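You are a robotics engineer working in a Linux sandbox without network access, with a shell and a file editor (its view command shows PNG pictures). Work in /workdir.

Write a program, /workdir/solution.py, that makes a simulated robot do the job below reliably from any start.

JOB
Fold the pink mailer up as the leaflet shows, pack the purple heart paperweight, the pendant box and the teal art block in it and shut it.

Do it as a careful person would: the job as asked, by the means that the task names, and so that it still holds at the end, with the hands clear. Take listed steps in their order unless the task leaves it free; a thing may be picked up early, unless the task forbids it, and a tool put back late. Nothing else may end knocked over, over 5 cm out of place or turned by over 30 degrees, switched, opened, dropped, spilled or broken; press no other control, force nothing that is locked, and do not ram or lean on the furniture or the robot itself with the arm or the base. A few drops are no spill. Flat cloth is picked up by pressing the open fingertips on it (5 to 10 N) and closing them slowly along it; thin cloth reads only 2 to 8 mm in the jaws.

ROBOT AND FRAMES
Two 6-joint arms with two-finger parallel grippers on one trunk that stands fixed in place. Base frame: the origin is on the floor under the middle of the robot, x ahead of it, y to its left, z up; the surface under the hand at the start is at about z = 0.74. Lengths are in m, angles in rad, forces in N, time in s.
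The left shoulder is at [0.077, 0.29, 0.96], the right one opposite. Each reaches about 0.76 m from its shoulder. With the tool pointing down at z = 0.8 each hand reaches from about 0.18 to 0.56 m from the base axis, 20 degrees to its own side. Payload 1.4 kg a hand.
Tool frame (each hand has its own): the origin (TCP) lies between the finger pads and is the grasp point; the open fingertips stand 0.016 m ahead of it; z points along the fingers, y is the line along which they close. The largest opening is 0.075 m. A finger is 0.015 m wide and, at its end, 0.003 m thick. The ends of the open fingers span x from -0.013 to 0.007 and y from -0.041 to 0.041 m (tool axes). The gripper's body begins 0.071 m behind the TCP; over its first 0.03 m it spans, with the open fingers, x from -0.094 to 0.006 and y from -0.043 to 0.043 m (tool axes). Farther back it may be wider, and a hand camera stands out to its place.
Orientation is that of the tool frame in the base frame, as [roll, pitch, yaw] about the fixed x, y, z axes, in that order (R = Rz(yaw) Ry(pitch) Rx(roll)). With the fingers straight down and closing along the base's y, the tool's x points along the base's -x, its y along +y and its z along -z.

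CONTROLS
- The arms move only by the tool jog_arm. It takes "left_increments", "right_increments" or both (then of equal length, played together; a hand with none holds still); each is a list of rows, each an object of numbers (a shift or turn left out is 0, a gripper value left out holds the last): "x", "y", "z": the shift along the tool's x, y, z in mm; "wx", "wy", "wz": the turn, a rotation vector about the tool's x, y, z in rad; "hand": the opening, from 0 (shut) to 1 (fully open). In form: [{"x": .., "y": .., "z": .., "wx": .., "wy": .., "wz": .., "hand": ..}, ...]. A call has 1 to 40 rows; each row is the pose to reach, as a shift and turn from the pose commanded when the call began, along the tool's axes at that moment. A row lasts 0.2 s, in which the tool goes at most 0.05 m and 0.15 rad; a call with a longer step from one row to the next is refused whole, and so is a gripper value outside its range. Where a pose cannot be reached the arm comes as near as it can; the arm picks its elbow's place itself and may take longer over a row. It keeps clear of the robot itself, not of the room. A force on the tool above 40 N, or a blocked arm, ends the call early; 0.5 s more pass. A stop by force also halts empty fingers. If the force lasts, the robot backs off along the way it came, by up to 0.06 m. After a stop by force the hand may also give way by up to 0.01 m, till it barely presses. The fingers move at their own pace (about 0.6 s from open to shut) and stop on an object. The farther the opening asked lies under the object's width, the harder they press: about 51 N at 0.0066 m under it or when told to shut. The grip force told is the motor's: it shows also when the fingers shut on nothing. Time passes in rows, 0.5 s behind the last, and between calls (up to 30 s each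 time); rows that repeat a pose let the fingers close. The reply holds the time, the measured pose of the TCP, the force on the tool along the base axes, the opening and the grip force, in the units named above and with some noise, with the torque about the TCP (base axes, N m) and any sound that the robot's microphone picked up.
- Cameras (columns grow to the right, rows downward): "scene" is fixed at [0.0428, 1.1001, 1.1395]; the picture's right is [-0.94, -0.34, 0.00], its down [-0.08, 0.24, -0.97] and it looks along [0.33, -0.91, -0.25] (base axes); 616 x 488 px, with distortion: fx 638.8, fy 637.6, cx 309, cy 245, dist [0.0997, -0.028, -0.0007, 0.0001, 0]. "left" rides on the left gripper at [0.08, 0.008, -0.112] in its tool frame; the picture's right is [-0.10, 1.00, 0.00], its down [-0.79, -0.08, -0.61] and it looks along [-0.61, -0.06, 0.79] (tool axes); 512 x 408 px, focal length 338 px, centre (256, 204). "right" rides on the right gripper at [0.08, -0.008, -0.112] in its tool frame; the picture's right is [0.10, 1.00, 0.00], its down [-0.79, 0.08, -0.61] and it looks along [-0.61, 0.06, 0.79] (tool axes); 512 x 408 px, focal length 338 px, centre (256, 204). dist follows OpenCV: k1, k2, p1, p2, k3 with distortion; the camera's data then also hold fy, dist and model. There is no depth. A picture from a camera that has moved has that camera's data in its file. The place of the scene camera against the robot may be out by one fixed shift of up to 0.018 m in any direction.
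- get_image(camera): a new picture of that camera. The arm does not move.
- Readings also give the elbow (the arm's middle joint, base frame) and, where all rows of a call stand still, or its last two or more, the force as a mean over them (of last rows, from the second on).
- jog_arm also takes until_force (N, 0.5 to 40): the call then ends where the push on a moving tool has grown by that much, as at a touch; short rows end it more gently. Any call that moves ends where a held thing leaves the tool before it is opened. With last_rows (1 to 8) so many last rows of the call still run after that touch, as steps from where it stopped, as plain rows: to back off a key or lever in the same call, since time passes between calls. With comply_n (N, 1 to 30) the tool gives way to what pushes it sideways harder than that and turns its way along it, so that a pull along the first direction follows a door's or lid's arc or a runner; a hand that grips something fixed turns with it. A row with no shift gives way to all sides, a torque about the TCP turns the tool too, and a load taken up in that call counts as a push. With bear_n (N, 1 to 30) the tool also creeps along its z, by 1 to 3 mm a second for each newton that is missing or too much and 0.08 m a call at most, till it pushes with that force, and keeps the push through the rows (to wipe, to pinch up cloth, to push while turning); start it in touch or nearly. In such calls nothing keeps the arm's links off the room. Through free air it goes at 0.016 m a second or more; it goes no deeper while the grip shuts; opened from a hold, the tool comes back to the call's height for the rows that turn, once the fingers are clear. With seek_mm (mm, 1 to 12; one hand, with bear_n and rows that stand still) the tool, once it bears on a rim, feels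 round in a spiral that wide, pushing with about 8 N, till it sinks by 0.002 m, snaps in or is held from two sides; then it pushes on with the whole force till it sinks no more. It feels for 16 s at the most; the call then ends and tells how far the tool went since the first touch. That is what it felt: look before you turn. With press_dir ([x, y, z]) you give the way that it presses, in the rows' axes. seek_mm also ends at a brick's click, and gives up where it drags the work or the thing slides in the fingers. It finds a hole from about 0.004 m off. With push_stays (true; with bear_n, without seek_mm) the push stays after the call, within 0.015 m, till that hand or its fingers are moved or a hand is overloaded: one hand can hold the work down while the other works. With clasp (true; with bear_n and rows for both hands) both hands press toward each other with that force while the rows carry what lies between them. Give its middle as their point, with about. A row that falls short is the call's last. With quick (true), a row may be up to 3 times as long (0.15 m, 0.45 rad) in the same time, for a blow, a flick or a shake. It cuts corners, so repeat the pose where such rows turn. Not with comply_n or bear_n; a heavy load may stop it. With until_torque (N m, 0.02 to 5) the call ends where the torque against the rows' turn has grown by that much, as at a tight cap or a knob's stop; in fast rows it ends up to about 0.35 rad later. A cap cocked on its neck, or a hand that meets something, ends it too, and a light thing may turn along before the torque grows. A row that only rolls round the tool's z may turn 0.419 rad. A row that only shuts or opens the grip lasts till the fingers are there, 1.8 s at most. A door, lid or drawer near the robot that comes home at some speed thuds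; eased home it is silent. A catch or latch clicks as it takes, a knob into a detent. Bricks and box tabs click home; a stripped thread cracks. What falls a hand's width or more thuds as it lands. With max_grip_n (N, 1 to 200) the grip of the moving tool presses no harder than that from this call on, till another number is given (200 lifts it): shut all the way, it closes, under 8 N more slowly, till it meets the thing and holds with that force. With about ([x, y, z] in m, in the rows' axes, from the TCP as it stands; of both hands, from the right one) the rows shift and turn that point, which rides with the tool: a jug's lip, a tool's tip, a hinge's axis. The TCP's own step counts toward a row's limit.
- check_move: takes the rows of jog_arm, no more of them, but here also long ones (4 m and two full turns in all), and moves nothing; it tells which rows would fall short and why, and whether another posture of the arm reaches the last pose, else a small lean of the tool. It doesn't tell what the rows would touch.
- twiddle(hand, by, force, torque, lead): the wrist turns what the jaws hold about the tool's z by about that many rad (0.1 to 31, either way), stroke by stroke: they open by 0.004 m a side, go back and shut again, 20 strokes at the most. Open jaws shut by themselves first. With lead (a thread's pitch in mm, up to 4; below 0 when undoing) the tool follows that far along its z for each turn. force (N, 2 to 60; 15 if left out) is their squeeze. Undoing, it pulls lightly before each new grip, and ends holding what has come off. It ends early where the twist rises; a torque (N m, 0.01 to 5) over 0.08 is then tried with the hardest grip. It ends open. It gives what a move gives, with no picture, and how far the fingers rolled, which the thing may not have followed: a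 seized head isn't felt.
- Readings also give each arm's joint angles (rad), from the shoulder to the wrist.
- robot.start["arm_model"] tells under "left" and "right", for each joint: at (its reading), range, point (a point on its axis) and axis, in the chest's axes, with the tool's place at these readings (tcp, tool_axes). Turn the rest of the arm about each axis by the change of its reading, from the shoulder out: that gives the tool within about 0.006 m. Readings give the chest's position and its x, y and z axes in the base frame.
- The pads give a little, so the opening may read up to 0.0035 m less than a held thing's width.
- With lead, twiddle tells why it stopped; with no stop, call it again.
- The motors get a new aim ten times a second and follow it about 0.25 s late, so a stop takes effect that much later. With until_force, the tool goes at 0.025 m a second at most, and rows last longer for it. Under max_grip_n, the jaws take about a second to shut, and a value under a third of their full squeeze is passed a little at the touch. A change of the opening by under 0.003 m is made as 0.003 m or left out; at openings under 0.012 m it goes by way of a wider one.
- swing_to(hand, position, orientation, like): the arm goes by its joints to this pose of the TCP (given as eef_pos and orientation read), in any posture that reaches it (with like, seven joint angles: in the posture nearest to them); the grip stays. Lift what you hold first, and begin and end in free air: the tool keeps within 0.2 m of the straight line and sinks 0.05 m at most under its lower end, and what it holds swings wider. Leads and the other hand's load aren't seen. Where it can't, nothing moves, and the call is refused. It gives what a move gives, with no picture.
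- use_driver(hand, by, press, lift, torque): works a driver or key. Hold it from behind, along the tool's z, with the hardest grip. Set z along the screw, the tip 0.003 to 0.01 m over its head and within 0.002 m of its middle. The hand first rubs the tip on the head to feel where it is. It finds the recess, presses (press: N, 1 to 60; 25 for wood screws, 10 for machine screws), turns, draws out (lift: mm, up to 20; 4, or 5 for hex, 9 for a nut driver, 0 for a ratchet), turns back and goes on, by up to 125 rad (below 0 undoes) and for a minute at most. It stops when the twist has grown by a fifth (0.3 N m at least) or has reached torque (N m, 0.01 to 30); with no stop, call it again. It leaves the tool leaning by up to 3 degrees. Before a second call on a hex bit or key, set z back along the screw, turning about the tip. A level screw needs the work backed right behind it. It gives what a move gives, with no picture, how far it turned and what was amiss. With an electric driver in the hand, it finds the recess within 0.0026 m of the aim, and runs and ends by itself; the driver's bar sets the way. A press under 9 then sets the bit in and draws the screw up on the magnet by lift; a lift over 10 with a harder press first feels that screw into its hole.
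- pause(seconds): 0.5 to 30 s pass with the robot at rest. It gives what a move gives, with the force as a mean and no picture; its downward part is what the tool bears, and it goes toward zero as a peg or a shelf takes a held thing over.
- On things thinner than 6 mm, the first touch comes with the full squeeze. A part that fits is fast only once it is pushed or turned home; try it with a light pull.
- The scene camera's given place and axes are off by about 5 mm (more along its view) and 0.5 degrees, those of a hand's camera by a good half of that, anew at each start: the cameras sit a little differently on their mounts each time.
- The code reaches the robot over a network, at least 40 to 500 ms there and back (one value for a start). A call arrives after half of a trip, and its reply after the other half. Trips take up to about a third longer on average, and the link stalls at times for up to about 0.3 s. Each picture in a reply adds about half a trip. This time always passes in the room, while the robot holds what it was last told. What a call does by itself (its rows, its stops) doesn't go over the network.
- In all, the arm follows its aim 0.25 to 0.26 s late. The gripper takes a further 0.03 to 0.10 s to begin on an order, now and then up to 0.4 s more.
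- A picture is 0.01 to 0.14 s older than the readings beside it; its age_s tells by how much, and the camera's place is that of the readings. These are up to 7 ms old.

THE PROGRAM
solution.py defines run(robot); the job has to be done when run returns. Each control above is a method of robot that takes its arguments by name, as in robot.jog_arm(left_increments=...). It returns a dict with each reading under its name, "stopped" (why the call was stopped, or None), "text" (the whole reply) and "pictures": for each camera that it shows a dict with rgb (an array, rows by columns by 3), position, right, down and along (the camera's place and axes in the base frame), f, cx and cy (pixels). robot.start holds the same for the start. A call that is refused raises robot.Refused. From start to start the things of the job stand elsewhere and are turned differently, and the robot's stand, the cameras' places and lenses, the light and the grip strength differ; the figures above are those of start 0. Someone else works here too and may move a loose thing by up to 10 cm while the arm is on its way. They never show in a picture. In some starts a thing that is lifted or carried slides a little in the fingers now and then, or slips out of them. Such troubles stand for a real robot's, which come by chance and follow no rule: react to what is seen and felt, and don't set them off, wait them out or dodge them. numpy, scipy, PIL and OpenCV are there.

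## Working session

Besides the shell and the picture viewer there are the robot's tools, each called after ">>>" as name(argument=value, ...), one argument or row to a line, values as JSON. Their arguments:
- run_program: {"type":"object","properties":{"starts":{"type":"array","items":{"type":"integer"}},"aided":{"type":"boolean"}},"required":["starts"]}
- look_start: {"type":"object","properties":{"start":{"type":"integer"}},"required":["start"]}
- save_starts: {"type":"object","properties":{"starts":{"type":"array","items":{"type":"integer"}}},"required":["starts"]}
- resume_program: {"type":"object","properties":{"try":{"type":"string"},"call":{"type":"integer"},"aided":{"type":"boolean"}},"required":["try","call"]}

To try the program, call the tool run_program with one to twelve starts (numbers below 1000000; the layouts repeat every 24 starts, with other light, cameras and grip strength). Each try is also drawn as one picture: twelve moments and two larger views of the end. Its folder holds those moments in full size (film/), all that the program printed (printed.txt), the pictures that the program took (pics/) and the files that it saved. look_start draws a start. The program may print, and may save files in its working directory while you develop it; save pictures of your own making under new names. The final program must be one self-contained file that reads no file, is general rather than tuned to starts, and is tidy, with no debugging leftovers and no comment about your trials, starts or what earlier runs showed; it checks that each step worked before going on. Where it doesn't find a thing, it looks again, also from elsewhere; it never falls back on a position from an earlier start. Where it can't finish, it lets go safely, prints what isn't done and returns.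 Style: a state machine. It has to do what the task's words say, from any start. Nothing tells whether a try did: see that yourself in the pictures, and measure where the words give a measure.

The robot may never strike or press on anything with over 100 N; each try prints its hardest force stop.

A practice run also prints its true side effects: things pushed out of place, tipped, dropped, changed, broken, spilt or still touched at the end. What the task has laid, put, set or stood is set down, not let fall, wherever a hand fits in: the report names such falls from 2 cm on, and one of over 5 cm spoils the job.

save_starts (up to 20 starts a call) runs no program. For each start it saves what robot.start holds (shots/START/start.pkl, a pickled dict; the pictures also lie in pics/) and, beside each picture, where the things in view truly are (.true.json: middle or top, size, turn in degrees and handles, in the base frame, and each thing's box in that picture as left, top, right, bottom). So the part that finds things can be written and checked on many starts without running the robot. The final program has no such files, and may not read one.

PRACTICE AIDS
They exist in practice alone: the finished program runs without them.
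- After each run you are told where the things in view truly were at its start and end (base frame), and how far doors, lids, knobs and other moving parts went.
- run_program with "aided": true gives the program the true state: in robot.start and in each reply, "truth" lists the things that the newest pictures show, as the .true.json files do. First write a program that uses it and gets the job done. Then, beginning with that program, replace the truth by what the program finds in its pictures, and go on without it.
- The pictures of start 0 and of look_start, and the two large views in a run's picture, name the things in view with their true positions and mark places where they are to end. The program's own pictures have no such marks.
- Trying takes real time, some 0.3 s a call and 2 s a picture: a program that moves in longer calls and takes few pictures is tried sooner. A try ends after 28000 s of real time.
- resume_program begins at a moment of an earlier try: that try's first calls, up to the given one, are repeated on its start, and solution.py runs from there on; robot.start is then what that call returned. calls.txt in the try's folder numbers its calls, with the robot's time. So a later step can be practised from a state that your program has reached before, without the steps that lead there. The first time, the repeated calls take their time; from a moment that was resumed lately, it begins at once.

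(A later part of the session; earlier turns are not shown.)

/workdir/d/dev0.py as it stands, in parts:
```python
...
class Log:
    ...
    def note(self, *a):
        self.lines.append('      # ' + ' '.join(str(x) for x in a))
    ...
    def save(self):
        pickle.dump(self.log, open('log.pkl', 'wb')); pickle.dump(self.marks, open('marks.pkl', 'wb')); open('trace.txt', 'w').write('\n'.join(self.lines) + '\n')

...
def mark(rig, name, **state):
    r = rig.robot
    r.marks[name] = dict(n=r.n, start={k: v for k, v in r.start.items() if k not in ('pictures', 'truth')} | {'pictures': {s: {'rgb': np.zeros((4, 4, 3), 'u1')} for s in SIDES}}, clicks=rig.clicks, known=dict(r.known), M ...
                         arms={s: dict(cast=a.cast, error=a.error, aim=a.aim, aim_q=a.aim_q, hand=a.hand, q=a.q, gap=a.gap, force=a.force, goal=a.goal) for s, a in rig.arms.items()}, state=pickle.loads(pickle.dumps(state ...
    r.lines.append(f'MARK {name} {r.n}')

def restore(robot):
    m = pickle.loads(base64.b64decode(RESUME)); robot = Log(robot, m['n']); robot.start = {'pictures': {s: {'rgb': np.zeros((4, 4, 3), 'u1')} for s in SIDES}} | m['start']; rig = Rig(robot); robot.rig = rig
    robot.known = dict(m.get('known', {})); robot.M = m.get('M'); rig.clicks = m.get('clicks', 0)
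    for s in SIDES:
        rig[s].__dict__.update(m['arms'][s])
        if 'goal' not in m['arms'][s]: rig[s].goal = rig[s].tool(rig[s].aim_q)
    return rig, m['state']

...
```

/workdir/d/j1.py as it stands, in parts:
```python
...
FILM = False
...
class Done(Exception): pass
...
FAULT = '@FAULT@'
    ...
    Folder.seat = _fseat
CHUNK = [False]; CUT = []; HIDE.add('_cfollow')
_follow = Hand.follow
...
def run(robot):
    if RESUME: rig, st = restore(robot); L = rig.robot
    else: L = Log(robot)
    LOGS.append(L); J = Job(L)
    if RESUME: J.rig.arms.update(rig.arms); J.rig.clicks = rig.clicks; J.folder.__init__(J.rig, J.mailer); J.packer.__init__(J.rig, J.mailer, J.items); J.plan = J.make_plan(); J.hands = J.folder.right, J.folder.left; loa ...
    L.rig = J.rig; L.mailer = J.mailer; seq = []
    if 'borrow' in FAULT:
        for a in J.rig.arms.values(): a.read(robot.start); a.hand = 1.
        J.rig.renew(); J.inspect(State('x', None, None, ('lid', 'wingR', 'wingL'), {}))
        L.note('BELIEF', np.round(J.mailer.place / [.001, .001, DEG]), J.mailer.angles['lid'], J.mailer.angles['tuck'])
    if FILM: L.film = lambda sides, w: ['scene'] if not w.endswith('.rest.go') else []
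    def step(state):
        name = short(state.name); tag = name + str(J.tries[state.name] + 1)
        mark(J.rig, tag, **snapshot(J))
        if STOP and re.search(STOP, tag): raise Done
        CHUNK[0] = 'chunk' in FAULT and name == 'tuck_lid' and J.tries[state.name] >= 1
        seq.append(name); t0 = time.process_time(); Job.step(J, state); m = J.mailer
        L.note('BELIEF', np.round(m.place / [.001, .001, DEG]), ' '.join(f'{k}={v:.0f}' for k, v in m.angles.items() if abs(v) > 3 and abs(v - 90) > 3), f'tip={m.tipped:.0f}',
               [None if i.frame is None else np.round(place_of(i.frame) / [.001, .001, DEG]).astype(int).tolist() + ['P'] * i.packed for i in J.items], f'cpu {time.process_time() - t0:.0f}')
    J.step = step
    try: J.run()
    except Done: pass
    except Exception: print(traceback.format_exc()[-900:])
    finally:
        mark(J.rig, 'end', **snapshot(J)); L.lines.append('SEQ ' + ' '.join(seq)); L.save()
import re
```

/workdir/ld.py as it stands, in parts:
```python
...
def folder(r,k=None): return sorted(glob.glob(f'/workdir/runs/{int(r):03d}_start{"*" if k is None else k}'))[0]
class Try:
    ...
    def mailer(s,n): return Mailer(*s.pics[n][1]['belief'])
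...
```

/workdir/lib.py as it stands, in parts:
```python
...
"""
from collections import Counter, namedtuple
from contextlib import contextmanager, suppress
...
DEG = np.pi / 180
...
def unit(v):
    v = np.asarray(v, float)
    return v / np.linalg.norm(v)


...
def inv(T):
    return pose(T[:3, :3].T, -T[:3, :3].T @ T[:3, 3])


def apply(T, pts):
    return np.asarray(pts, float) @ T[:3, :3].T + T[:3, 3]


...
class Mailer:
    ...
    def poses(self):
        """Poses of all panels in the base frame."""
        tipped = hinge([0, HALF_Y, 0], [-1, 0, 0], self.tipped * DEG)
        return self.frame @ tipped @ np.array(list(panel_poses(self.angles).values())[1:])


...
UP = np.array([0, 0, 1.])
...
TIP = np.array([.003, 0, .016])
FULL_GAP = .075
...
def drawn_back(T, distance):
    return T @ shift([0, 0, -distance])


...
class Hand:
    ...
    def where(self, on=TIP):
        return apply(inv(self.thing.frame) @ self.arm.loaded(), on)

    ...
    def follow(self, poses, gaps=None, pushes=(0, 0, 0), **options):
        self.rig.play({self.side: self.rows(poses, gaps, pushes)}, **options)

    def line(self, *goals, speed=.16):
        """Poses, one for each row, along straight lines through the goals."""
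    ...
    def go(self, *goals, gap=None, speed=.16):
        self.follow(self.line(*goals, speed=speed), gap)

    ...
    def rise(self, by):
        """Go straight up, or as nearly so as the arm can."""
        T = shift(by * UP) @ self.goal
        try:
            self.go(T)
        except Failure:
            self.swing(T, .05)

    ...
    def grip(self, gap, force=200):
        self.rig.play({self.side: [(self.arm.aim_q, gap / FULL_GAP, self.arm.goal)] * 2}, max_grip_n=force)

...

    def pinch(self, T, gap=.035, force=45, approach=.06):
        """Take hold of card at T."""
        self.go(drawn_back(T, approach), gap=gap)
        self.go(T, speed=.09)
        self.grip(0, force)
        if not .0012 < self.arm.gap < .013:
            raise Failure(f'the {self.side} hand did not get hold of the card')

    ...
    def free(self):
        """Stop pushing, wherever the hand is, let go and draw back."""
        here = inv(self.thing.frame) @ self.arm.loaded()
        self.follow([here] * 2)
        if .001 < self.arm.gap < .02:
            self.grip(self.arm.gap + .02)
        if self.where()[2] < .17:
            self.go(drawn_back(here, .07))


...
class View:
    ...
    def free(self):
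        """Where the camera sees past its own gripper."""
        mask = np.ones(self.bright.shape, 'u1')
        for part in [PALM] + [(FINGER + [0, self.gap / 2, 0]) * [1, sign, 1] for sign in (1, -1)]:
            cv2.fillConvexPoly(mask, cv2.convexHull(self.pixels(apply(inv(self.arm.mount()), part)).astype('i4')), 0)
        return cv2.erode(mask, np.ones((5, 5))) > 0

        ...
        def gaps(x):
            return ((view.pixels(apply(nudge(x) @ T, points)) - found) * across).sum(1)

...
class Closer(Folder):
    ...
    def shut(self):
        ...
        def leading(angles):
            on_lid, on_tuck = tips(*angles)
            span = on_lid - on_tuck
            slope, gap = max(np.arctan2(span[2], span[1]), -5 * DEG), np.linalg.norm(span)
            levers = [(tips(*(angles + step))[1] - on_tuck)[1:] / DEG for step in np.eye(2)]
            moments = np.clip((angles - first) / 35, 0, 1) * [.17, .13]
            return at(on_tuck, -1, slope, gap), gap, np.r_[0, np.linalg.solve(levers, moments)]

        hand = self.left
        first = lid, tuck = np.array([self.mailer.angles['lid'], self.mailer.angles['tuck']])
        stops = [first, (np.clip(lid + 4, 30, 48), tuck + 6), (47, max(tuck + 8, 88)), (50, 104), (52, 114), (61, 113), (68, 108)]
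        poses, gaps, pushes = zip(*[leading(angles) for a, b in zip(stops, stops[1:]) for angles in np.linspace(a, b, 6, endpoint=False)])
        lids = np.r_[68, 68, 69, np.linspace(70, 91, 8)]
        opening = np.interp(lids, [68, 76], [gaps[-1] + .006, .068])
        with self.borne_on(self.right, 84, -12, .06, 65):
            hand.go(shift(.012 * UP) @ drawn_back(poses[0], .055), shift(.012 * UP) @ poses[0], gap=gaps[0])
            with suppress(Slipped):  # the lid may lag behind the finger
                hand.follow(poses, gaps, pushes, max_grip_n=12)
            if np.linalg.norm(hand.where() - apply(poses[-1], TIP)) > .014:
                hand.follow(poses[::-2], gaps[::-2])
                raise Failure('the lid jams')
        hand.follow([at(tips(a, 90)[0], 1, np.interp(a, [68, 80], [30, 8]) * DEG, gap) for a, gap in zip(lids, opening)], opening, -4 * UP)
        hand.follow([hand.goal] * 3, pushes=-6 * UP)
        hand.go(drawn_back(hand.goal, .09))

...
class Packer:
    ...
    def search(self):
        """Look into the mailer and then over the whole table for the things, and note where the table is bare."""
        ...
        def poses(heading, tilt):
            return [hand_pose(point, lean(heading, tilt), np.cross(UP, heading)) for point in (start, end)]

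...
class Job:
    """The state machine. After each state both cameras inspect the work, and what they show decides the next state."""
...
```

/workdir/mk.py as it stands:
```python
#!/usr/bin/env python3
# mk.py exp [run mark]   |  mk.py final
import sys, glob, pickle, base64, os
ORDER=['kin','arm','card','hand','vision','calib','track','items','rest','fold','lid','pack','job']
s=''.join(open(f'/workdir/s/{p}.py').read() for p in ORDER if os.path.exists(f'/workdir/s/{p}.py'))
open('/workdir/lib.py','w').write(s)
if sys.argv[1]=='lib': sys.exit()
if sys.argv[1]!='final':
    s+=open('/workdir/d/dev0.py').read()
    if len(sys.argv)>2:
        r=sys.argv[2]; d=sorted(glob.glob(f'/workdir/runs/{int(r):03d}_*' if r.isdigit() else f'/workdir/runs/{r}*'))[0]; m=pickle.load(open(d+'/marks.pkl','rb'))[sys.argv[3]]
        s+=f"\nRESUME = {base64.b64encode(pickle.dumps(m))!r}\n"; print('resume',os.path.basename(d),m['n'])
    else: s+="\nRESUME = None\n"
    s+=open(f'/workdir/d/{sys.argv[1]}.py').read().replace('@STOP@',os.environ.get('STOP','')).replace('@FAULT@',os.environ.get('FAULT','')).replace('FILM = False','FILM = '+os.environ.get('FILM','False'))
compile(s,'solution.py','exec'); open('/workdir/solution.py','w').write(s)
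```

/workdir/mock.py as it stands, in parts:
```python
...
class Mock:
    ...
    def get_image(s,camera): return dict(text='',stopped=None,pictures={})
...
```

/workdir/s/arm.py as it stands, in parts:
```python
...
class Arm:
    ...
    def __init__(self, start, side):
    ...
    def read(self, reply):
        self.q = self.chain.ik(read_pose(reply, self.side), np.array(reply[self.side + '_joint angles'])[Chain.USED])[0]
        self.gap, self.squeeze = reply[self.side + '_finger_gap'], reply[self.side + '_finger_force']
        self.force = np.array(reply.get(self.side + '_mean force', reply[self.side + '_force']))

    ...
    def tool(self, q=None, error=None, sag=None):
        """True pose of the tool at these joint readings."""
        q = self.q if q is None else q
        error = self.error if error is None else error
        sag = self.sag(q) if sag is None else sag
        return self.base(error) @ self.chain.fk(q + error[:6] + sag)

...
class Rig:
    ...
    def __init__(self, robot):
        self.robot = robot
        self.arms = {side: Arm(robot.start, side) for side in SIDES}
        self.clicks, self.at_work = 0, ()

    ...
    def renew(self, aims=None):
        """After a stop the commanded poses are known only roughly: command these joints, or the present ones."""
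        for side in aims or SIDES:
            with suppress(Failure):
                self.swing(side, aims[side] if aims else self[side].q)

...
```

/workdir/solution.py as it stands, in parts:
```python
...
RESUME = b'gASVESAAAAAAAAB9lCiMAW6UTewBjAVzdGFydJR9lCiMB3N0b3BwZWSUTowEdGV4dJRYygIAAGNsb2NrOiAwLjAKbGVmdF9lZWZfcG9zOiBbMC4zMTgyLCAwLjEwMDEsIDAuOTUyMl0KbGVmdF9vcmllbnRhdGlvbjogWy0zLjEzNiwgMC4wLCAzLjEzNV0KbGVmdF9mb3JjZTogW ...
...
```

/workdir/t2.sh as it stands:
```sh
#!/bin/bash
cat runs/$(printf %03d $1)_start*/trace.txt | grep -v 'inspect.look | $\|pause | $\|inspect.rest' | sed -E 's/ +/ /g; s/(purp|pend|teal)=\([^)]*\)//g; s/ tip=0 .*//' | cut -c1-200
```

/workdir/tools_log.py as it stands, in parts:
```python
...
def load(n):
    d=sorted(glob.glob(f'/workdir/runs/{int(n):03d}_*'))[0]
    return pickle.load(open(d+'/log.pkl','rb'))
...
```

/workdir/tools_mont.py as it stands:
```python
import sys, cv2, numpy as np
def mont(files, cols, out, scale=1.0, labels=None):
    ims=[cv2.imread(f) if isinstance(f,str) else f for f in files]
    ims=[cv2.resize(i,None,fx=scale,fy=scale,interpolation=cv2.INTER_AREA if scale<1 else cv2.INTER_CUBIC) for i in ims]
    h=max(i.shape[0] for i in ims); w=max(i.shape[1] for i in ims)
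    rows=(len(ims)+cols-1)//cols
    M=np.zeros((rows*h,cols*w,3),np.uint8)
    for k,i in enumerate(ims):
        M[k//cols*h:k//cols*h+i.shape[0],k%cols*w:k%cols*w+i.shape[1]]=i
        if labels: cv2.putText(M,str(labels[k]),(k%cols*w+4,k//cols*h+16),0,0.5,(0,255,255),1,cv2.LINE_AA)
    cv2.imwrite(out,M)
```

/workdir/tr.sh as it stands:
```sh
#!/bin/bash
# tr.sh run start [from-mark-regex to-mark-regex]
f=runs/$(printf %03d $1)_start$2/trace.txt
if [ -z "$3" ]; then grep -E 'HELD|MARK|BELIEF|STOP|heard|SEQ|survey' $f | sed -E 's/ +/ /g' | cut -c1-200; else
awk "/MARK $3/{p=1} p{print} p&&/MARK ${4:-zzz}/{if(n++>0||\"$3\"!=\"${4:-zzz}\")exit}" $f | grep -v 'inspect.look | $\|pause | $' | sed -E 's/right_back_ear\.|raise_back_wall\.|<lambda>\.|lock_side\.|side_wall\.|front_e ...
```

```bash
cd /workdir && cat > tmp/e1.py <<'EOF'
from tmp.ed import *
sub('kin', "from collections import Counter", "import re\nfrom collections import Counter")
sub('lid', """            with suppress(Slipped):  # the lid may lag behind the finger
                hand.follow(poses, gaps, pushes, max_grip_n=12)
""", """            hand.follow(poses, gaps, pushes, persist=True, max_grip_n=12)
""")
sub('lid', "hand.follow(poses[::-2], gaps[::-2])", "hand.follow(poses[::-2], gaps[::-2], persist=True)")
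sub('lid', "opening, -4 * UP)", "opening, -4 * UP, persist=True)")
EOF
./py tmp/e1.py
cat > d/x1.py <<'EOF'

def run(robot):
    rig, st = restore(robot); L = rig.robot; J = Job(L); J.rig.arms.update(rig.arms); J.folder.__init__(J.rig, J.mailer)
    J.mailer.place = np.array(st['place']); J.mailer.angles |= st['angles']; L.rig = J.rig; L.mailer = J.mailer
    print(robot.start['text'][:900])
    def snap():
        for c in ('scene', 'left', 'right'): L.get_image(camera=c)
    try:
        snap()
        for s, a in J.rig.arms.items():
            a.read(robot.start); a.hand = .0495 / .075 if s == 'left' else .8
            L.note(s, np.round(apply(inv(J.mailer.frame) @ a.tool(), TIP) * 1e3), a.gap, a.force, 'belief', J.mailer.place, 'true098', RESUME and pickle.loads(base64.b64decode(RESUME))['M'])
        J.rig.renew(); snap()
        J.folder.left.free(); snap()
        J.folder.right.free(); snap()
        J.folder.left.rise(.08); snap()
    finally:
        mark(J.rig, 'end'); L.save()
EOF
./py mk.py x1 098_start3074 tuck_lid1
```

```text
resume 098_start3074 520
```

>>> resume_program(
  try="097_start3074",
  call=514,
  aided=true,
)

```text
start 3074: the program ran to its end; ended at 999 s after 22 calls; force stops 0; side effects: mailer lid is still touched; mailer flap is still touched; picture: runs/101_start3074/film.png
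truly, at the start (base frame, m): pink mailer middle [0.328, -0.011, 0.741], turned -105.0 degrees; purple heart paperweight middle [0.401, 0.273, 0.748], turned 40.0 degrees; pink mailer inside top [0.332, -0.012, 0.743], turned -105.0 degrees; pendant box middle [0.573, 0.104, 0.748], turned -58.0 degrees; teal art block middle [0.355, -0.29, 0.748], turned -56.0 degrees; pink mailer left front ear middle [0.279, 0.112, 0.741], turned to -0.0 degrees (shut 90.0, open 0.0); pink mailer left wall top middle [0.366, 0.134, 0.741], turned to -0.0 degrees (shut 90.0, open 0.0); pink mailer left inner wall middle [0.374, 0.164, 0.741], turned to -0.0 degrees (shut 90.0, open 0.0); pink mailer left outer wall middle [0.358, 0.102, 0.741], turned to -0.0 degrees (shut 90.0, open 0.0); pink mailer right front ear middle [0.225, -0.095, 0.741], turned to -0.0 degrees (shut 90.0, open 0.0); pink mailer right outer wall middle [0.299, -0.125, 0.741], turned to -0.0 degrees (shut 90.0, open 0.0); pink mailer right wall top middle [0.291, -0.156, 0.741], turned to -0.0 degrees (shut 90.0, open 0.0); pink mailer front wall middle [0.251, 0.009, 0.741], turned to 0.0 degrees (shut 90.0, open 0.0); pink mailer right inner wall middle [0.283, -0.187, 0.741], turned to -0.0 degrees (shut 90.0, open 0.0); pink mailer left back ear middle [0.432, 0.073, 0.741], turned to 0.0 degrees (shut 90.0, open 0.0); pink mailer right back ear middle [0.378, -0.135, 0.741], turned to 0.0 degrees (shut 90.0, open 0.0)
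truly, at the end (base frame, m): pink mailer middle [0.421, 0.057, 0.818], turned -91.0 degrees; purple heart paperweight middle [0.405, 0.083, 0.824], turned 46.0 degrees; teal art block middle [0.398, 0.033, 0.82], turned -91.0 degrees; pink mailer tuck flap middle [0.379, 0.051, 0.947], turned to 110.6 degrees (shut 90.0, open 0.0); pink mailer lid middle [0.423, 0.051, 0.929], turned to 19.0 degrees (shut 90.0, open 0.0); pink mailer left lid wing middle [0.406, 0.127, 0.921], turned to 95.7 degrees (shut 90.0, open 0.0); pink mailer right lid wing middle [0.405, -0.023, 0.913], turned to 95.8 degrees (shut 90.0, open 0.0); pink mailer front wall middle [0.363, 0.057, 0.83], turned to 89.7 degrees (shut 90.0, open 0.0); pink mailer right wall top middle [0.403, -0.031, 0.869], turned to 93.9 degrees (shut 90.0, open 0.0); pink mailer right outer wall middle [0.412, -0.033, 0.842], turned to 89.5 degrees (shut 90.0, open 0.0); pink mailer right inner wall middle [0.412, -0.026, 0.842], turned to 85.4 degrees (shut 90.0, open 0.0); mailer leaflet middle [0.548, -0.483, 0.873], turned -96.0 degrees
truly, parts that move: pink mailer left front ear turns from 90 (shut) to 0 (open) degrees: -0 at the start, -21.3 to 158.3 on the way, 89.4 at the end; pink mailer left wall top turns from 90 (shut) to 0 (open) degrees: -0 at the start, -0 to 95.2 on the way, 94.1 at the end; pink mailer left inner wall turns from 90 (shut) to 0 (open) degrees: -0 at the start, -0 to 111.7 on the way, 85.2 at the end; pink mailer left outer wall turns from 90 (shut) to 0 (open) degrees: -0 at the start, -0 to 90.1 on the way, 89.5 at the end; pink mailer right front ear turns from 90 (shut) to 0 (open) degrees: -0 at the start, -21.3 to 158.1 on the way, 90 at the end; pink mailer right outer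 wall turns from 90 (shut) to 0 (open) degrees: -0 at the start, -0 to 90.4 on the way, 89.5 at the end; pink mailer right wall top turns from 90 (shut) to 0 (open) degrees: -0 at the start, -0 to 95.1 on the way, 93.9 at the end; pink mailer front wall turns from 90 (shut) to 0 (open) degrees: 0 at the start, 0 to 144 on the way, 89.7 at the end
clock: 985.7
left_eef_pos: [0.4105, 0.0124, 0.8287]
left_orientation: [2.255, 0.721, 0.822]
left_force: [-1.9, 0.1, 3.3]
left_wrist_torque: [0.02, 0.04, -0.02]
left_finger_gap: 0.0346
left_finger_force: 1.4
left_joint angles: [0.553, 0.469, 0.0, 2.372, -0.66, 0.976, -1.096]
left_elbow: [0.179, 0.227, 1.195]
right_eef_pos: [0.4048, -0.1027, 0.8078]
right_orientation: [3.095, 1.117, -1.704]
right_force: [0.2, -2.0, 17.9]
right_wrist_torque: [0.2, 0.04, -0.07]
right_finger_gap: 0.06
right_finger_force: 0.1
right_joint angles: [0.199, 0.538, 0.0, 2.203, -0.112, 0.525, -0.97]
right_elbow: [0.212, -0.2691, 1.1871]
left joints allow a turn about the tool's z of: [0.873, -3.142]
chest position: [-0.0005, 0.0, 0.9599]
chest axes: [[1.0, 0.0, 0.0003], [0.0, 1.0, 0.0], [-0.0003, 0.0, 1.0]]
```

```bash
cd /workdir; ./t2.sh 101; ./tr.sh 98 3074 tuck_lid1 press
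```

```text
 521 0 snap    | feR=90 oR=90 tR=94 F=90 iR=85 beR=90 B=91 feL=89 iL=85 tL=94 oL=90 beL=89 lid=54 wL=96 tuck=130 wR=96 M=430,-5,-94,t0
 522 0 snap | 
 523 0 snap | 
 # left [-9. -7. 87.] 0.0346 [-1.9 0.1 3.3] belief [ 0.425 -0.009 -1.51 ] true098 (0.421, -0.013, -87.0, 0)
 # right [ 79. -18. 59.] 0.06 [ 0.2 -2. 17.9] belief [ 0.425 -0.009 -1.51 ] true098 (0.421, -0.013, -87.0, 0)
 524 987 renew.swing | 
 525 988 renew.swing | 
 526 0 snap | 
 527 0 snap | 
 528 0 snap | 
 529 991 free.jog | lid=44 tuck=120 |l [-7 -6 91] d[1 2 3] g47.8/3 F1
 530 993 free.jog   | lid=25 tuck=110 M=410,52,-92,t10 |l [-68 -27 118] d[ 0 0 -2] g50.6/6 F2
 531 0 snap | 
 532 0 snap | 
 533 0 snap | 
 534 995 free.jog | |r [ 78 -18 62] d[0 0 0] g60.0/0 F1
 535 996 free.jog | |r [141 -26 90] d[ 0 -1 -2] g60.0/0 F1
 536 0 snap | 
 537 0 snap | 
 538 0 snap | 
 539 998 rise.jog   | lid=19 M=421,57,-91,t18 |l [-71 -29 195] d[-3 -2 -6] g50.4/5 F3
 540 0 snap | 
 541 0 snap | 
 542 0 snap | 
MARK end 542
MARK tuck_lid1 520
 521 977 borne_on | |r [ 82 -12 86] d[-2 0 2] g60.0/0 F1
 522 978 borne_on | |r [ 82 -12 65] d[-2 0 1] g60.0/0 F3
 523 980 borne_on.bear | |r [ 81 -13 66] d[-3 -1 2] g60.0/0 F15
 524 981 borne_on.bear | M=422,-13,-87,t0 |r [ 81 -14 66] d[-3 -2 2] g60.0/0 F19
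 525 984 shut | |l [ 0 56 186] d[0 0 1] g49.0/0 F1
 526 993 shut purp=(409, 11, 751, 48.0, 0) | lid=62 tuck=116 wR=114 |l [ 2 -24 87] d[2 5 7] g33.8/6 F5
 527 995 borne_on purp=(413, 15, 751, 49.0, 0) pend=(456, -31, 751, 3.0, 0) teal=(411, -35, 751, -87.0, 0) | M=428,-10,-86,t0 |r [133 -33 132] d[-1 -1 -2] g60.0/0 F2
 528 998 shut purp=(412, 17, 751, 48.0, 0) teal=(409, -33, 751, -87.0, 0) | lid=91 tuck=88 wR=98 M=427,-8,-87,t0 |l [ -2 -51 54] d[-2 4 -1] g68.4/0 F5
 529 999 shut | |l [ -1 -50 54] d[-1 4 -1] g68.4/0 F6
 530 1001 shut | |l [-72 -60 106] d[ 1 2 -1] g68.4/0 F1
 531 1004 inspect.rest | |r [158 -94 217] d[-1 -1 2] g74.9/0 F2
 532 1007 inspect.rest | |l [-170 -73 215] d[1 0 0] g74.9/0 F1
 # BELIEF [431. -5. -86.] tuck=112 front earR=94 back earR=86 wingR=100 topL=81 innerL=99 wingL=99 tip=0 [[410, 23, 94, 'P'], [460, -24, 91, 'P'], [413, -24, 92, 'P']] cp
MARK press_lid_home1 534
```

```bash
cd /workdir && cat > tmp/q.py <<'EOF'
from ld import *
log=pickle.load(open('runs/101_start3074/log.pkl','rb'))
P={r['n']:np.ascontiguousarray(r['pictures'][k['camera']]['rgb'][...,::-1]) for n,k,r in log[1:] if n=='get_image'}
s=P[521][130:330,180:430]; s=cv2.resize(s,(512,408),interpolation=cv2.INTER_CUBIC)
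s2=cv2.resize(P[521],(512,408))
mont([s2,s,P[522],P[523]],2,'tmp/m1.png',1.6,['scene','scene zoom','left','right'])
EOF
./py tmp/q.py
```

```text
(no output)
```

View /workdir/tmp/m1.png

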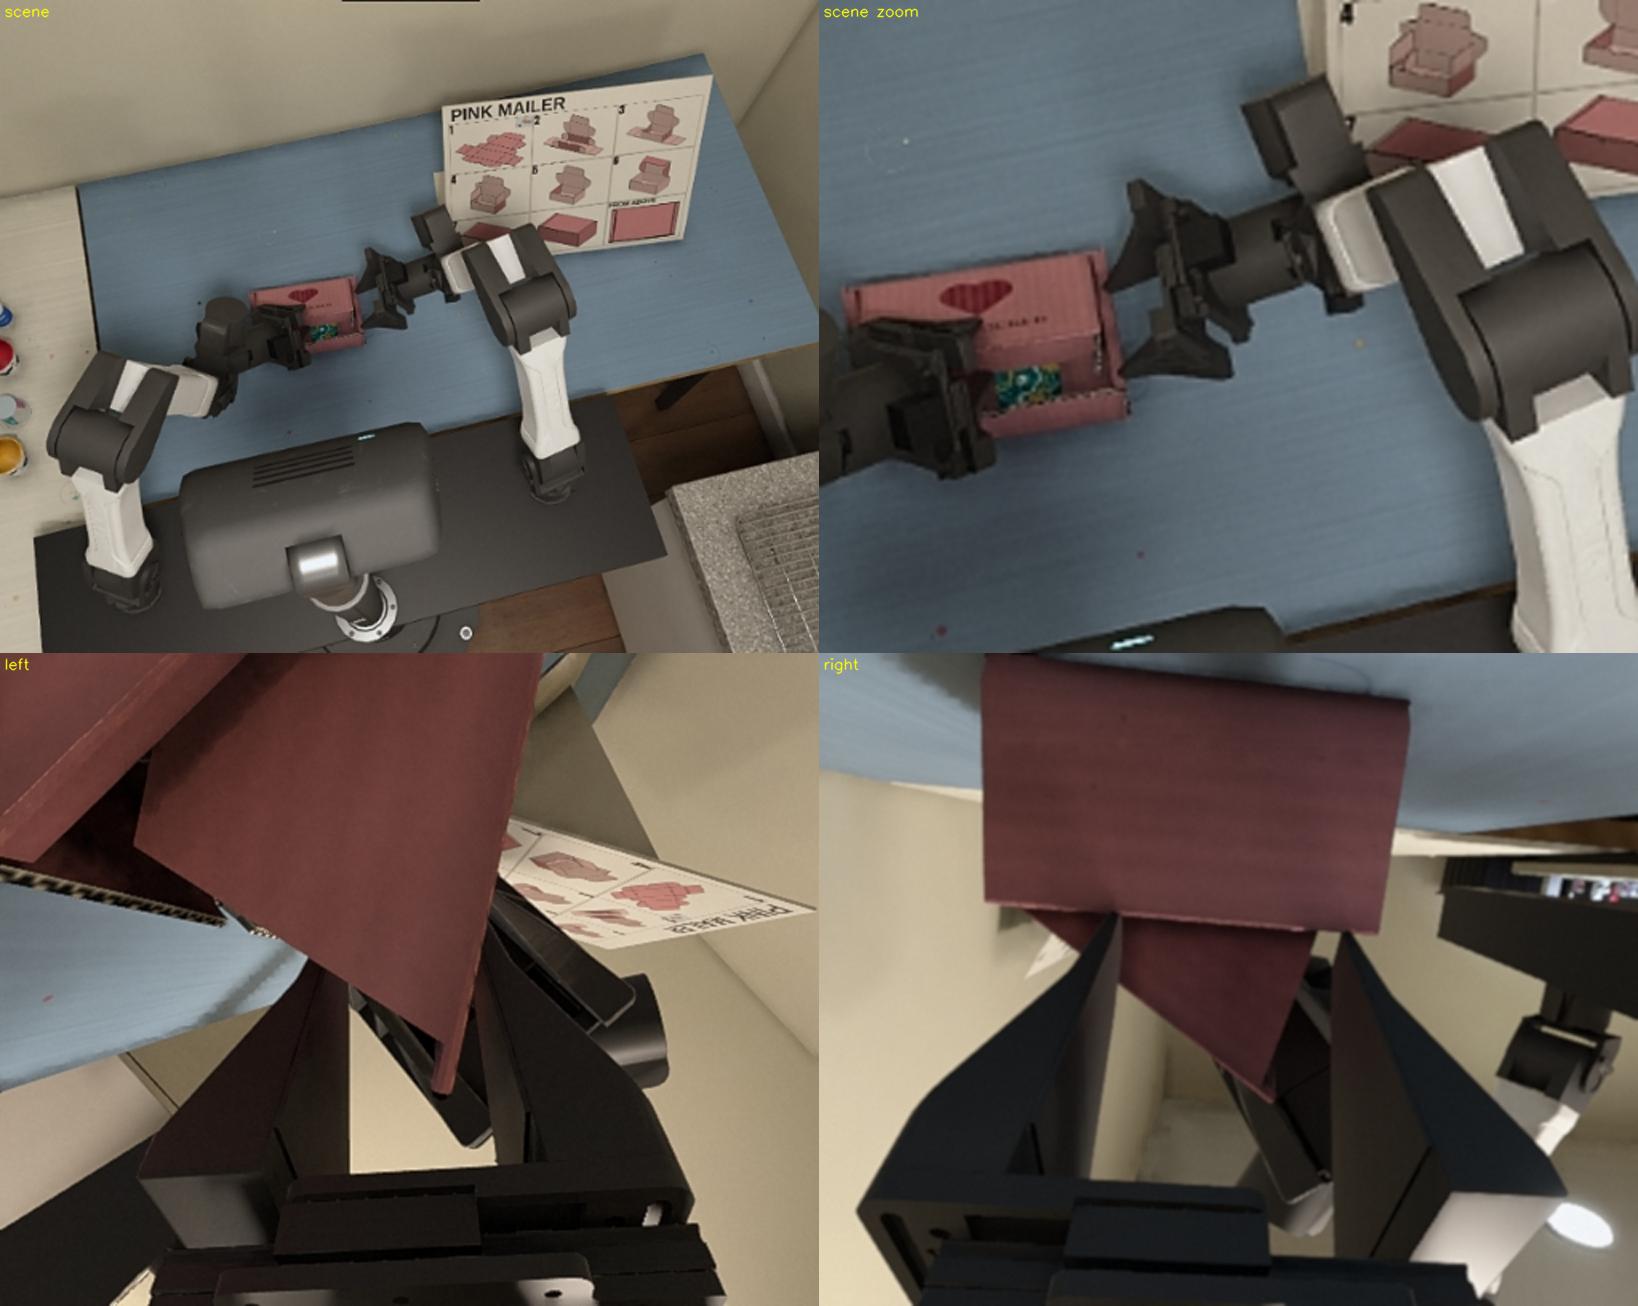

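```bash
cd /workdir && cat > tmp/e1.py <<'EOF'
from tmp.ed import *
sub('lid', "moments = np.clip((angles - first) / 35, 0, 1) * [.17, .13]",
 "moments = np.clip((angles - first) / 35, 0, 1) * [.17, np.interp(angles[0], [52, 60], [.13, .04])]  # in the end the grip holds the flap")
sub('lid', """            if np.linalg.norm(hand.where() - apply(poses[-1], TIP)) > .014:
                hand.follow(poses[::-2], gaps[::-2], persist=True)
""", """            if hand.settle(poses[-1], pushes[-1], .006) > .012:
                hand.follow(poses[::-2], gaps[::-2], persist=True)
""")
sub('hand', '''    def pinch(self''', '''    def settle(self, T, push, within):
        """Push on towards T, harder and harder, till the fingertips are this near it; tell how near they have come."""
        for _ in range(3):
            short = apply(T, TIP) - self.where()
            if np.linalg.norm(short) > within:
                push = push + 2 * unit(short)
                self.follow([T] * 3, pushes=push, persist=True)
        return np.linalg.norm(apply(T, TIP) - self.where())

    def pinch(self''')
sub('hand', """        if .001 < self.arm.gap < .02:
            self.grip(self.arm.gap + .02)
        if self.where()[2] < .17:
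            self.go(drawn_back(here, .07))
""", """        if self.arm.gap > .001:
            self.grip(self.arm.gap + .02 if self.arm.gap < .02 else FULL_GAP)
        if self.where()[2] < .17:
            self.follow(self.line(drawn_back(here, .07)), persist=True)
""")
sub('hand', "self.follow([here] * 2)", "self.follow([here] * 2, persist=True)")
s = open('d/j1.py').read()
s = s.replace("    if FILM: L.film", """    off = re.search(r'off(\\S+)', FAULT)
    if off:
        v = [float(x) for x in off[1].split('/')]; J.mailer.place = J.mailer.place + np.array(v[:3]) * [.001, .001, DEG]
        if len(v) > 3:
            a = J.rig['left']; a.error = a.error.copy(); a.error[9:12] += np.array(v[3:6]) / 1000; a.goal = a.tool(a.aim_q)
    if 'blind' in FAULT: J.inspect = lambda state: (_ for _ in ()).throw(Done())
    if FILM: L.film""").replace("HIDE.add('_cfollow')", "HIDE |= {'_cfollow', 'jog'}")
open('d/j1.py', 'w').write(s)
EOF
./py tmp/e1.py; grep -n "\.free()" s/*.py | cut -c1-120; FAULT=borrow,blind STOP=press ./py mk.py j1 098_start1008 tuck_lid1
```

```text
s/fold.py:134:        self.left.free()
s/fold.py:166:        hand.free()
s/fold.py:186:        self.other(hand).free()
s/fold.py:278:        hand.free()
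s/fold.py:297:        self.other(hand).free()
s/items.py:65:        return cv2.GaussianBlur(evidence.astype('f4'), (0, 0), 1.2) * view.free()
s/job.py:98:                hand.free()
s/pack.py:99:        self.table += sum(view.from_above((view.blue - .5) * (view.free() & ~view.pink)) for view in views)
s/track.py:17:        free = view.free()
resume 098_start1008 492
```

>>> resume_program(
  try="097_start1008",
  call=488,
  aided=true,
)

```text
start 1008: the program ran to its end; ended at 985 s after 16 calls; force stops 0; side effects: none; picture: runs/102_start1008/film.png
truly, at the start (base frame, m): pink mailer middle [0.405, -0.06, 0.741], turned -68.0 degrees; purple heart paperweight middle [0.484, 0.293, 0.748], turned 101.0 degrees; pink mailer inside top [0.408, -0.058, 0.743], turned -68.0 degrees; pendant box middle [0.691, 0.121, 0.748], turned 87.0 degrees; teal art block middle [0.436, -0.408, 0.748], turned 35.0 degrees; pink mailer left inner wall middle [0.337, 0.109, 0.741], turned to -0.0 degrees (shut 90.0, open 0.0); pink mailer left wall top middle [0.349, 0.08, 0.741], turned to -0.0 degrees (shut 90.0, open 0.0); pink mailer left outer wall middle [0.361, 0.05, 0.741], turned to -0.0 degrees (shut 90.0, open 0.0); pink mailer left front ear middle [0.291, 0.011, 0.741], turned to -0.0 degrees (shut 90.0, open 0.0); pink mailer left back ear middle [0.438, 0.069, 0.741], turned to 0.0 degrees (shut 90.0, open 0.0); pink mailer front wall middle [0.33, -0.089, 0.741], turned to 0.0 degrees (shut 90.0, open 0.0); pink mailer left lid wing middle [0.517, 0.091, 0.741], turned to 0.0 degrees (shut 90.0, open 0.0); pink mailer back wall middle [0.479, -0.03, 0.741], turned to -0.0 degrees (shut 90.0, open 0.0); pink mailer lid middle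 [0.553, 0.0, 0.741], turned to -0.0 degrees (shut 90.0, open 0.0); pink mailer right front ear middle [0.371, -0.189, 0.741], turned to -0.0 degrees (shut 90.0, open 0.0); pink mailer right outer wall middle [0.448, -0.169, 0.741], turned to -0.0 degrees (shut 90.0, open 0.0)
truly, at the end (base frame, m): pink mailer middle [0.423, 0.001, 0.741], turned -89.0 degrees; purple heart paperweight middle [0.413, 0.04, 0.751], turned 135.0 degrees; pink mailer inside top [0.427, 0.001, 0.743], turned -89.0 degrees; pendant box middle [0.45, -0.022, 0.751], turned -179.0 degrees; teal art block middle [0.405, -0.023, 0.751], turned 1.0 degrees; pink mailer left wall top middle [0.422, 0.087, 0.799], turned to 94.2 degrees (shut 90.0, open 0.0); pink mailer left lid wing middle [0.423, 0.075, 0.776], turned to 98.4 degrees (shut 90.0, open 0.0); pink mailer left inner wall middle [0.422, 0.083, 0.771], turned to 85.1 degrees (shut 90.0, open 0.0); pink mailer left outer wall middle [0.422, 0.09, 0.771], turned to 89.5 degrees (shut 90.0, open 0.0); pink mailer right wall top middle [0.424, -0.084, 0.799], turned to 94.8 degrees (shut 90.0, open 0.0); pink mailer lid middle [0.423, 0.001, 0.797], turned to 91.5 degrees (shut 90.0, open 0.0); pink mailer front wall middle [0.371, 0.001, 0.77], turned to 89.3 degrees (shut 90.0, open 0.0); pink mailer tuck flap middle [0.374, 0.001, 0.769], turned to 88.0 degrees (shut 90.0, open 0.0); pink mailer right outer wall middle [0.424, -0.087, 0.771], turned to 89.5 degrees (shut 90.0, open 0.0); pink mailer right lid wing middle [0.425, -0.073, 0.776], turned to 97.4 degrees (shut 90.0, open 0.0); pink mailer right inner wall middle [0.424, -0.08, 0.771], turned to 84.4 degrees (shut 90.0, open 0.0)
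truly, parts that move: pink mailer left inner wall turns from 90 (shut) to 0 (open) degrees: -0 at the start, -0 to 85.1 on the way, 85.1 at the end; pink mailer left wall top turns from 90 (shut) to 0 (open) degrees: -0 at the start, -0 to 94.6 on the way, 94.2 at the end; pink mailer left outer wall turns from 90 (shut) to 0 (open) degrees: -0 at the start, -0 to 89.5 on the way, 89.5 at the end; pink mailer left front ear turns from 90 (shut) to 0 (open) degrees: -0 at the start, -0 to -0 on the way, -0 at the end; pink mailer left back ear turns from 90 (shut) to 0 (open) degrees: 0 at the start, 0 to 0 on the way, 0 at the end; pink mailer front wall turns from 90 (shut) to 0 (open) degrees: 0 at the start, 0 to 89.7 on the way, 89.3 at the end; pink mailer left lid wing turns from 90 (shut) to 0 (open) degrees: 0 at the start, 0 to 98.5 on the way, 98.4 at the end; pink mailer back wall turns from 90 (shut) to 0 (open) degrees: -0 at the start, -0 to 91.2 on the way, 91.2 at the end
```

```bash
cd /workdir; ./t2.sh 102 | tail -n +4
```

```text
MARK tuck_lid1 498
 499 961 borne_on | |r [ 84 -12 85] d[0 0 1] g60.0/0 F1
 500 962 borne_on | |r [ 85 -12 64] d[1 0 0] g60.0/0 F3
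 501 964 borne_on.bear | |r [ 82 -11 65] d[-2 1 1] g60.0/0 F15
 502 965 borne_on.bear | |r [ 81 -12 65] d[-3 0 1] g60.0/0 F18
 503 969 shut | |l [ -1 55 188] d[-1 -2 3] g50.2/0 F1
 504 977 shut | lid=66 tuck=111 |l [ 1 -30 81] d[ 1 -1 2] g34.6/2 F3
 505 979 borne_on | M=423,-1,-89,t0 |r [137 -32 130] d[ 3 0 -4] g60.0/0 F2
 506 982 shut    | lid=92 tuck=88 M=423,1,-89,t0 |l [ 0 -51 56] d[0 4 1] g68.0/0 F3
 507 984 shut | |l [ 1 -50 56] d[1 4 1] g68.0/1 F6
 508 985 shut | |l [-73 -60 106] d[ 0 2 -1] g68.0/0 F2
MARK end 508
SEQ tuck_lid
```

```bash
cd /workdir && cat > tmp/e1.py <<'EOF'
from tmp.ed import *
sub('hand', """        if self.arm.gap > .001:
            self.grip(self.arm.gap + .02 if self.arm.gap < .02 else FULL_GAP)
""", """        if .001 < self.arm.gap < .02:
            self.grip(self.arm.gap + .02)
        elif self.arm.gap > .02 and self.where()[2] > .07:
            self.grip(FULL_GAP)
""")
EOF
./py tmp/e1.py; FAULT=borrow,blind,off0/0/0/5/0/4 STOP=press ./py mk.py j1 098_start1008 tuck_lid1
```

```text
resume 098_start1008 492
```

>>> resume_program(
  try="097_start1008",
  call=488,
  aided=true,
)

```text
start 1008: the program ran to its end; ended at 985 s after 16 calls; force stops 0; side effects: none; picture: runs/103_start1008/film.png
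truly, at the start (base frame, m): pink mailer middle [0.405, -0.06, 0.741], turned -68.0 degrees; purple heart paperweight middle [0.484, 0.293, 0.748], turned 101.0 degrees; pink mailer inside top [0.408, -0.058, 0.743], turned -68.0 degrees; pendant box middle [0.691, 0.121, 0.748], turned 87.0 degrees; teal art block middle [0.436, -0.408, 0.748], turned 35.0 degrees; pink mailer left inner wall middle [0.337, 0.109, 0.741], turned to -0.0 degrees (shut 90.0, open 0.0); pink mailer left wall top middle [0.349, 0.08, 0.741], turned to -0.0 degrees (shut 90.0, open 0.0); pink mailer left outer wall middle [0.361, 0.05, 0.741], turned to -0.0 degrees (shut 90.0, open 0.0); pink mailer left front ear middle [0.291, 0.011, 0.741], turned to -0.0 degrees (shut 90.0, open 0.0); pink mailer left back ear middle [0.438, 0.069, 0.741], turned to 0.0 degrees (shut 90.0, open 0.0); pink mailer front wall middle [0.33, -0.089, 0.741], turned to 0.0 degrees (shut 90.0, open 0.0); pink mailer left lid wing middle [0.517, 0.091, 0.741], turned to 0.0 degrees (shut 90.0, open 0.0); pink mailer back wall middle [0.479, -0.03, 0.741], turned to -0.0 degrees (shut 90.0, open 0.0); pink mailer lid middle [0.553, 0.0, 0.741], turned to -0.0 degrees (shut 90.0, open 0.0); pink mailer right front ear middle [0.371, -0.189, 0.741], turned to -0.0 degrees (shut 90.0, open 0.0); pink mailer right outer wall middle [0.448, -0.169, 0.741], turned to -0.0 degrees (shut 90.0, open 0.0)
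truly, at the end (base frame, m): pink mailer middle [0.421, 0.001, 0.741], turned -90.0 degrees; purple heart paperweight middle [0.412, 0.04, 0.751], turned 135.0 degrees; pink mailer inside top [0.425, 0.001, 0.743], turned -90.0 degrees; pendant box middle [0.449, -0.023, 0.751], turned 180.0 degrees; teal art block middle [0.403, -0.023, 0.751], turned 0.0 degrees; pink mailer left wall top middle [0.422, 0.086, 0.799], turned to 94.1 degrees (shut 90.0, open 0.0); pink mailer left lid wing middle [0.423, 0.075, 0.776], turned to 98.4 degrees (shut 90.0, open 0.0); pink mailer left inner wall middle [0.422, 0.082, 0.771], turned to 85.1 degrees (shut 90.0, open 0.0); pink mailer left outer wall middle [0.422, 0.089, 0.771], turned to 89.5 degrees (shut 90.0, open 0.0); pink mailer right wall top middle [0.421, -0.085, 0.799], turned to 94.9 degrees (shut 90.0, open 0.0); pink mailer front wall middle [0.37, 0.001, 0.77], turned to 89.2 degrees (shut 90.0, open 0.0); pink mailer tuck flap middle [0.373, 0.001, 0.769], turned to 88.1 degrees (shut 90.0, open 0.0); pink mailer lid middle [0.422, 0.001, 0.797], turned to 91.5 degrees (shut 90.0, open 0.0); pink mailer right outer wall middle [0.421, -0.088, 0.771], turned to 89.5 degrees (shut 90.0, open 0.0); pink mailer right lid wing middle [0.422, -0.074, 0.776], turned to 97.3 degrees (shut 90.0, open 0.0); pink mailer right inner wall middle [0.421, -0.081, 0.771], turned to 84.4 degrees (shut 90.0, open 0.0)
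truly, parts that move: pink mailer left inner wall turns from 90 (shut) to 0 (open) degrees: -0 at the start, -0 to 85.1 on the way, 85.1 at the end; pink mailer left wall top turns from 90 (shut) to 0 (open) degrees: -0 at the start, -0 to 94.6 on the way, 94.1 at the end; pink mailer left outer wall turns from 90 (shut) to 0 (open) degrees: -0 at the start, -0 to 89.5 on the way, 89.5 at the end; pink mailer left front ear turns from 90 (shut) to 0 (open) degrees: -0 at the start, -0 to -0 on the way, -0 at the end; pink mailer left back ear turns from 90 (shut) to 0 (open) degrees: 0 at the start, 0 to 0 on the way, 0 at the end; pink mailer front wall turns from 90 (shut) to 0 (open) degrees: 0 at the start, 0 to 89.7 on the way, 89.2 at the end; pink mailer left lid wing turns from 90 (shut) to 0 (open) degrees: 0 at the start, 0 to 98.5 on the way, 98.4 at the end; pink mailer back wall turns from 90 (shut) to 0 (open) degrees: -0 at the start, -0 to 91.2 on the way, 91.2 at the end
```

```bash
cd /workdir && ./t2.sh 103 | tail -n +9;  FAULT=borrow,blind,off0/0/0/-5/0/-4 STOP=press ./py mk.py j1 098_start1008 tuck_lid1
```

```text
 503 968 shut | |l [ 0 55 189] d[ 0 -2 4] g50.2/0 F1
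 504 977 shut | lid=70 tuck=105 |l [ 1 -29 82] d[1 0 3] g35.3/1 F3
 505 979 borne_on   | tuck=103 M=424,-1,-90,t0 |r [137 -33 129] d[ 3 -1 -5] g60.0/0 F2
 506 982 shut    | lid=92 tuck=88 M=421,1,-90,t0 |l [ 3 -48 59] d[3 7 4] g67.6/1 F6
 507 983 shut | |l [ 3 -47 59] d[3 8 4] g67.6/0 F7
 508 985 shut | |l [-73 -60 106] d[ 0 2 -1] g67.6/0 F2
MARK end 508
SEQ tuck_lid
resume 098_start1008 492
```

>>> resume_program(
  try="097_start1008",
  call=488,
  aided=true,
)

```text
start 1008: the program ran to its end; ended at 985 s after 16 calls; force stops 0; side effects: none; picture: runs/104_start1008/film.png
truly, at the start (base frame, m): pink mailer middle [0.405, -0.06, 0.741], turned -68.0 degrees; purple heart paperweight middle [0.484, 0.293, 0.748], turned 101.0 degrees; pink mailer inside top [0.408, -0.058, 0.743], turned -68.0 degrees; pendant box middle [0.691, 0.121, 0.748], turned 87.0 degrees; teal art block middle [0.436, -0.408, 0.748], turned 35.0 degrees; pink mailer left inner wall middle [0.337, 0.109, 0.741], turned to -0.0 degrees (shut 90.0, open 0.0); pink mailer left wall top middle [0.349, 0.08, 0.741], turned to -0.0 degrees (shut 90.0, open 0.0); pink mailer left outer wall middle [0.361, 0.05, 0.741], turned to -0.0 degrees (shut 90.0, open 0.0); pink mailer left front ear middle [0.291, 0.011, 0.741], turned to -0.0 degrees (shut 90.0, open 0.0); pink mailer left back ear middle [0.438, 0.069, 0.741], turned to 0.0 degrees (shut 90.0, open 0.0); pink mailer front wall middle [0.33, -0.089, 0.741], turned to 0.0 degrees (shut 90.0, open 0.0); pink mailer left lid wing middle [0.517, 0.091, 0.741], turned to 0.0 degrees (shut 90.0, open 0.0); pink mailer back wall middle [0.479, -0.03, 0.741], turned to -0.0 degrees (shut 90.0, open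 0.0); pink mailer lid middle [0.553, 0.0, 0.741], turned to -0.0 degrees (shut 90.0, open 0.0); pink mailer right front ear middle [0.371, -0.189, 0.741], turned to -0.0 degrees (shut 90.0, open 0.0); pink mailer right outer wall middle [0.448, -0.169, 0.741], turned to -0.0 degrees (shut 90.0, open 0.0)
truly, at the end (base frame, m): pink mailer middle [0.427, 0.0, 0.741], turned -90.0 degrees; purple heart paperweight middle [0.417, 0.039, 0.751], turned 135.0 degrees; pink mailer inside top [0.431, 0.0, 0.743], turned -90.0 degrees; pendant box middle [0.454, -0.024, 0.751], turned 180.0 degrees; teal art block middle [0.408, -0.024, 0.751], turned 0.0 degrees; pink mailer left wall top middle [0.427, 0.085, 0.799], turned to 94.4 degrees (shut 90.0, open 0.0); pink mailer left lid wing middle [0.428, 0.074, 0.776], turned to 98.4 degrees (shut 90.0, open 0.0); pink mailer left inner wall middle [0.427, 0.081, 0.771], turned to 84.9 degrees (shut 90.0, open 0.0); pink mailer left outer wall middle [0.427, 0.088, 0.771], turned to 89.5 degrees (shut 90.0, open 0.0); pink mailer right wall top middle [0.427, -0.085, 0.799], turned to 94.8 degrees (shut 90.0, open 0.0); pink mailer lid middle [0.427, 0.0, 0.797], turned to 91.5 degrees (shut 90.0, open 0.0); pink mailer front wall middle [0.375, 0.0, 0.77], turned to 89.2 degrees (shut 90.0, open 0.0); pink mailer tuck flap middle [0.378, 0.0, 0.769], turned to 88.1 degrees (shut 90.0, open 0.0); pink mailer right outer wall middle [0.427, -0.089, 0.771], turned to 89.5 degrees (shut 90.0, open 0.0); pink mailer right lid wing middle [0.428, -0.074, 0.776], turned to 97.3 degrees (shut 90.0, open 0.0); pink mailer right inner wall middle [0.427, -0.081, 0.771], turned to 84.4 degrees (shut 90.0, open 0.0)
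truly, parts that move: pink mailer left inner wall turns from 90 (shut) to 0 (open) degrees: -0 at the start, -0 to 84.9 on the way, 84.9 at the end; pink mailer left wall top turns from 90 (shut) to 0 (open) degrees: -0 at the start, -0 to 94.6 on the way, 94.4 at the end; pink mailer left outer wall turns from 90 (shut) to 0 (open) degrees: -0 at the start, -0 to 89.5 on the way, 89.5 at the end; pink mailer left front ear turns from 90 (shut) to 0 (open) degrees: -0 at the start, -0 to -0 on the way, -0 at the end; pink mailer left back ear turns from 90 (shut) to 0 (open) degrees: 0 at the start, 0 to 0 on the way, 0 at the end; pink mailer front wall turns from 90 (shut) to 0 (open) degrees: 0 at the start, 0 to 89.7 on the way, 89.2 at the end; pink mailer left lid wing turns from 90 (shut) to 0 (open) degrees: 0 at the start, 0 to 98.5 on the way, 98.4 at the end; pink mailer back wall turns from 90 (shut) to 0 (open) degrees: -0 at the start, -0 to 91.2 on the way, 91.2 at the end
```

```bash
cd /workdir && ./t2.sh 104 | tail -n +9;  FAULT=borrow,blind,off0/0/0/5/0/-4 STOP=press ./py mk.py j1 098_start1008 tuck_lid1
```

```text
 503 969 shut | |l [ -1 55 187] d[-1 -2 2] g50.2/0 F3
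 504 977 shut | lid=63 tuck=116 M=423,-1,-89,t0 |l [ 2 -31 81] d[ 2 -2 2] g34.6/7 F5
 505 979 borne_on  | M=424,-1,-89,t0 |r [137 -31 130] d[ 3 1 -4] g60.0/0 F1
 506 982 shut    | lid=92 tuck=88 M=427,0,-90,t0 |l [ -3 -53 52] d[-3 2 -3] g68.4/0 F4
 507 983 shut | |l [ -2 -52 52] d[-2 3 -3] g68.8/1 F5
 508 985 shut | |l [-74 -60 106] d[-1 2 -2] g68.4/0 F1
MARK end 508
SEQ tuck_lid
resume 098_start1008 492
```

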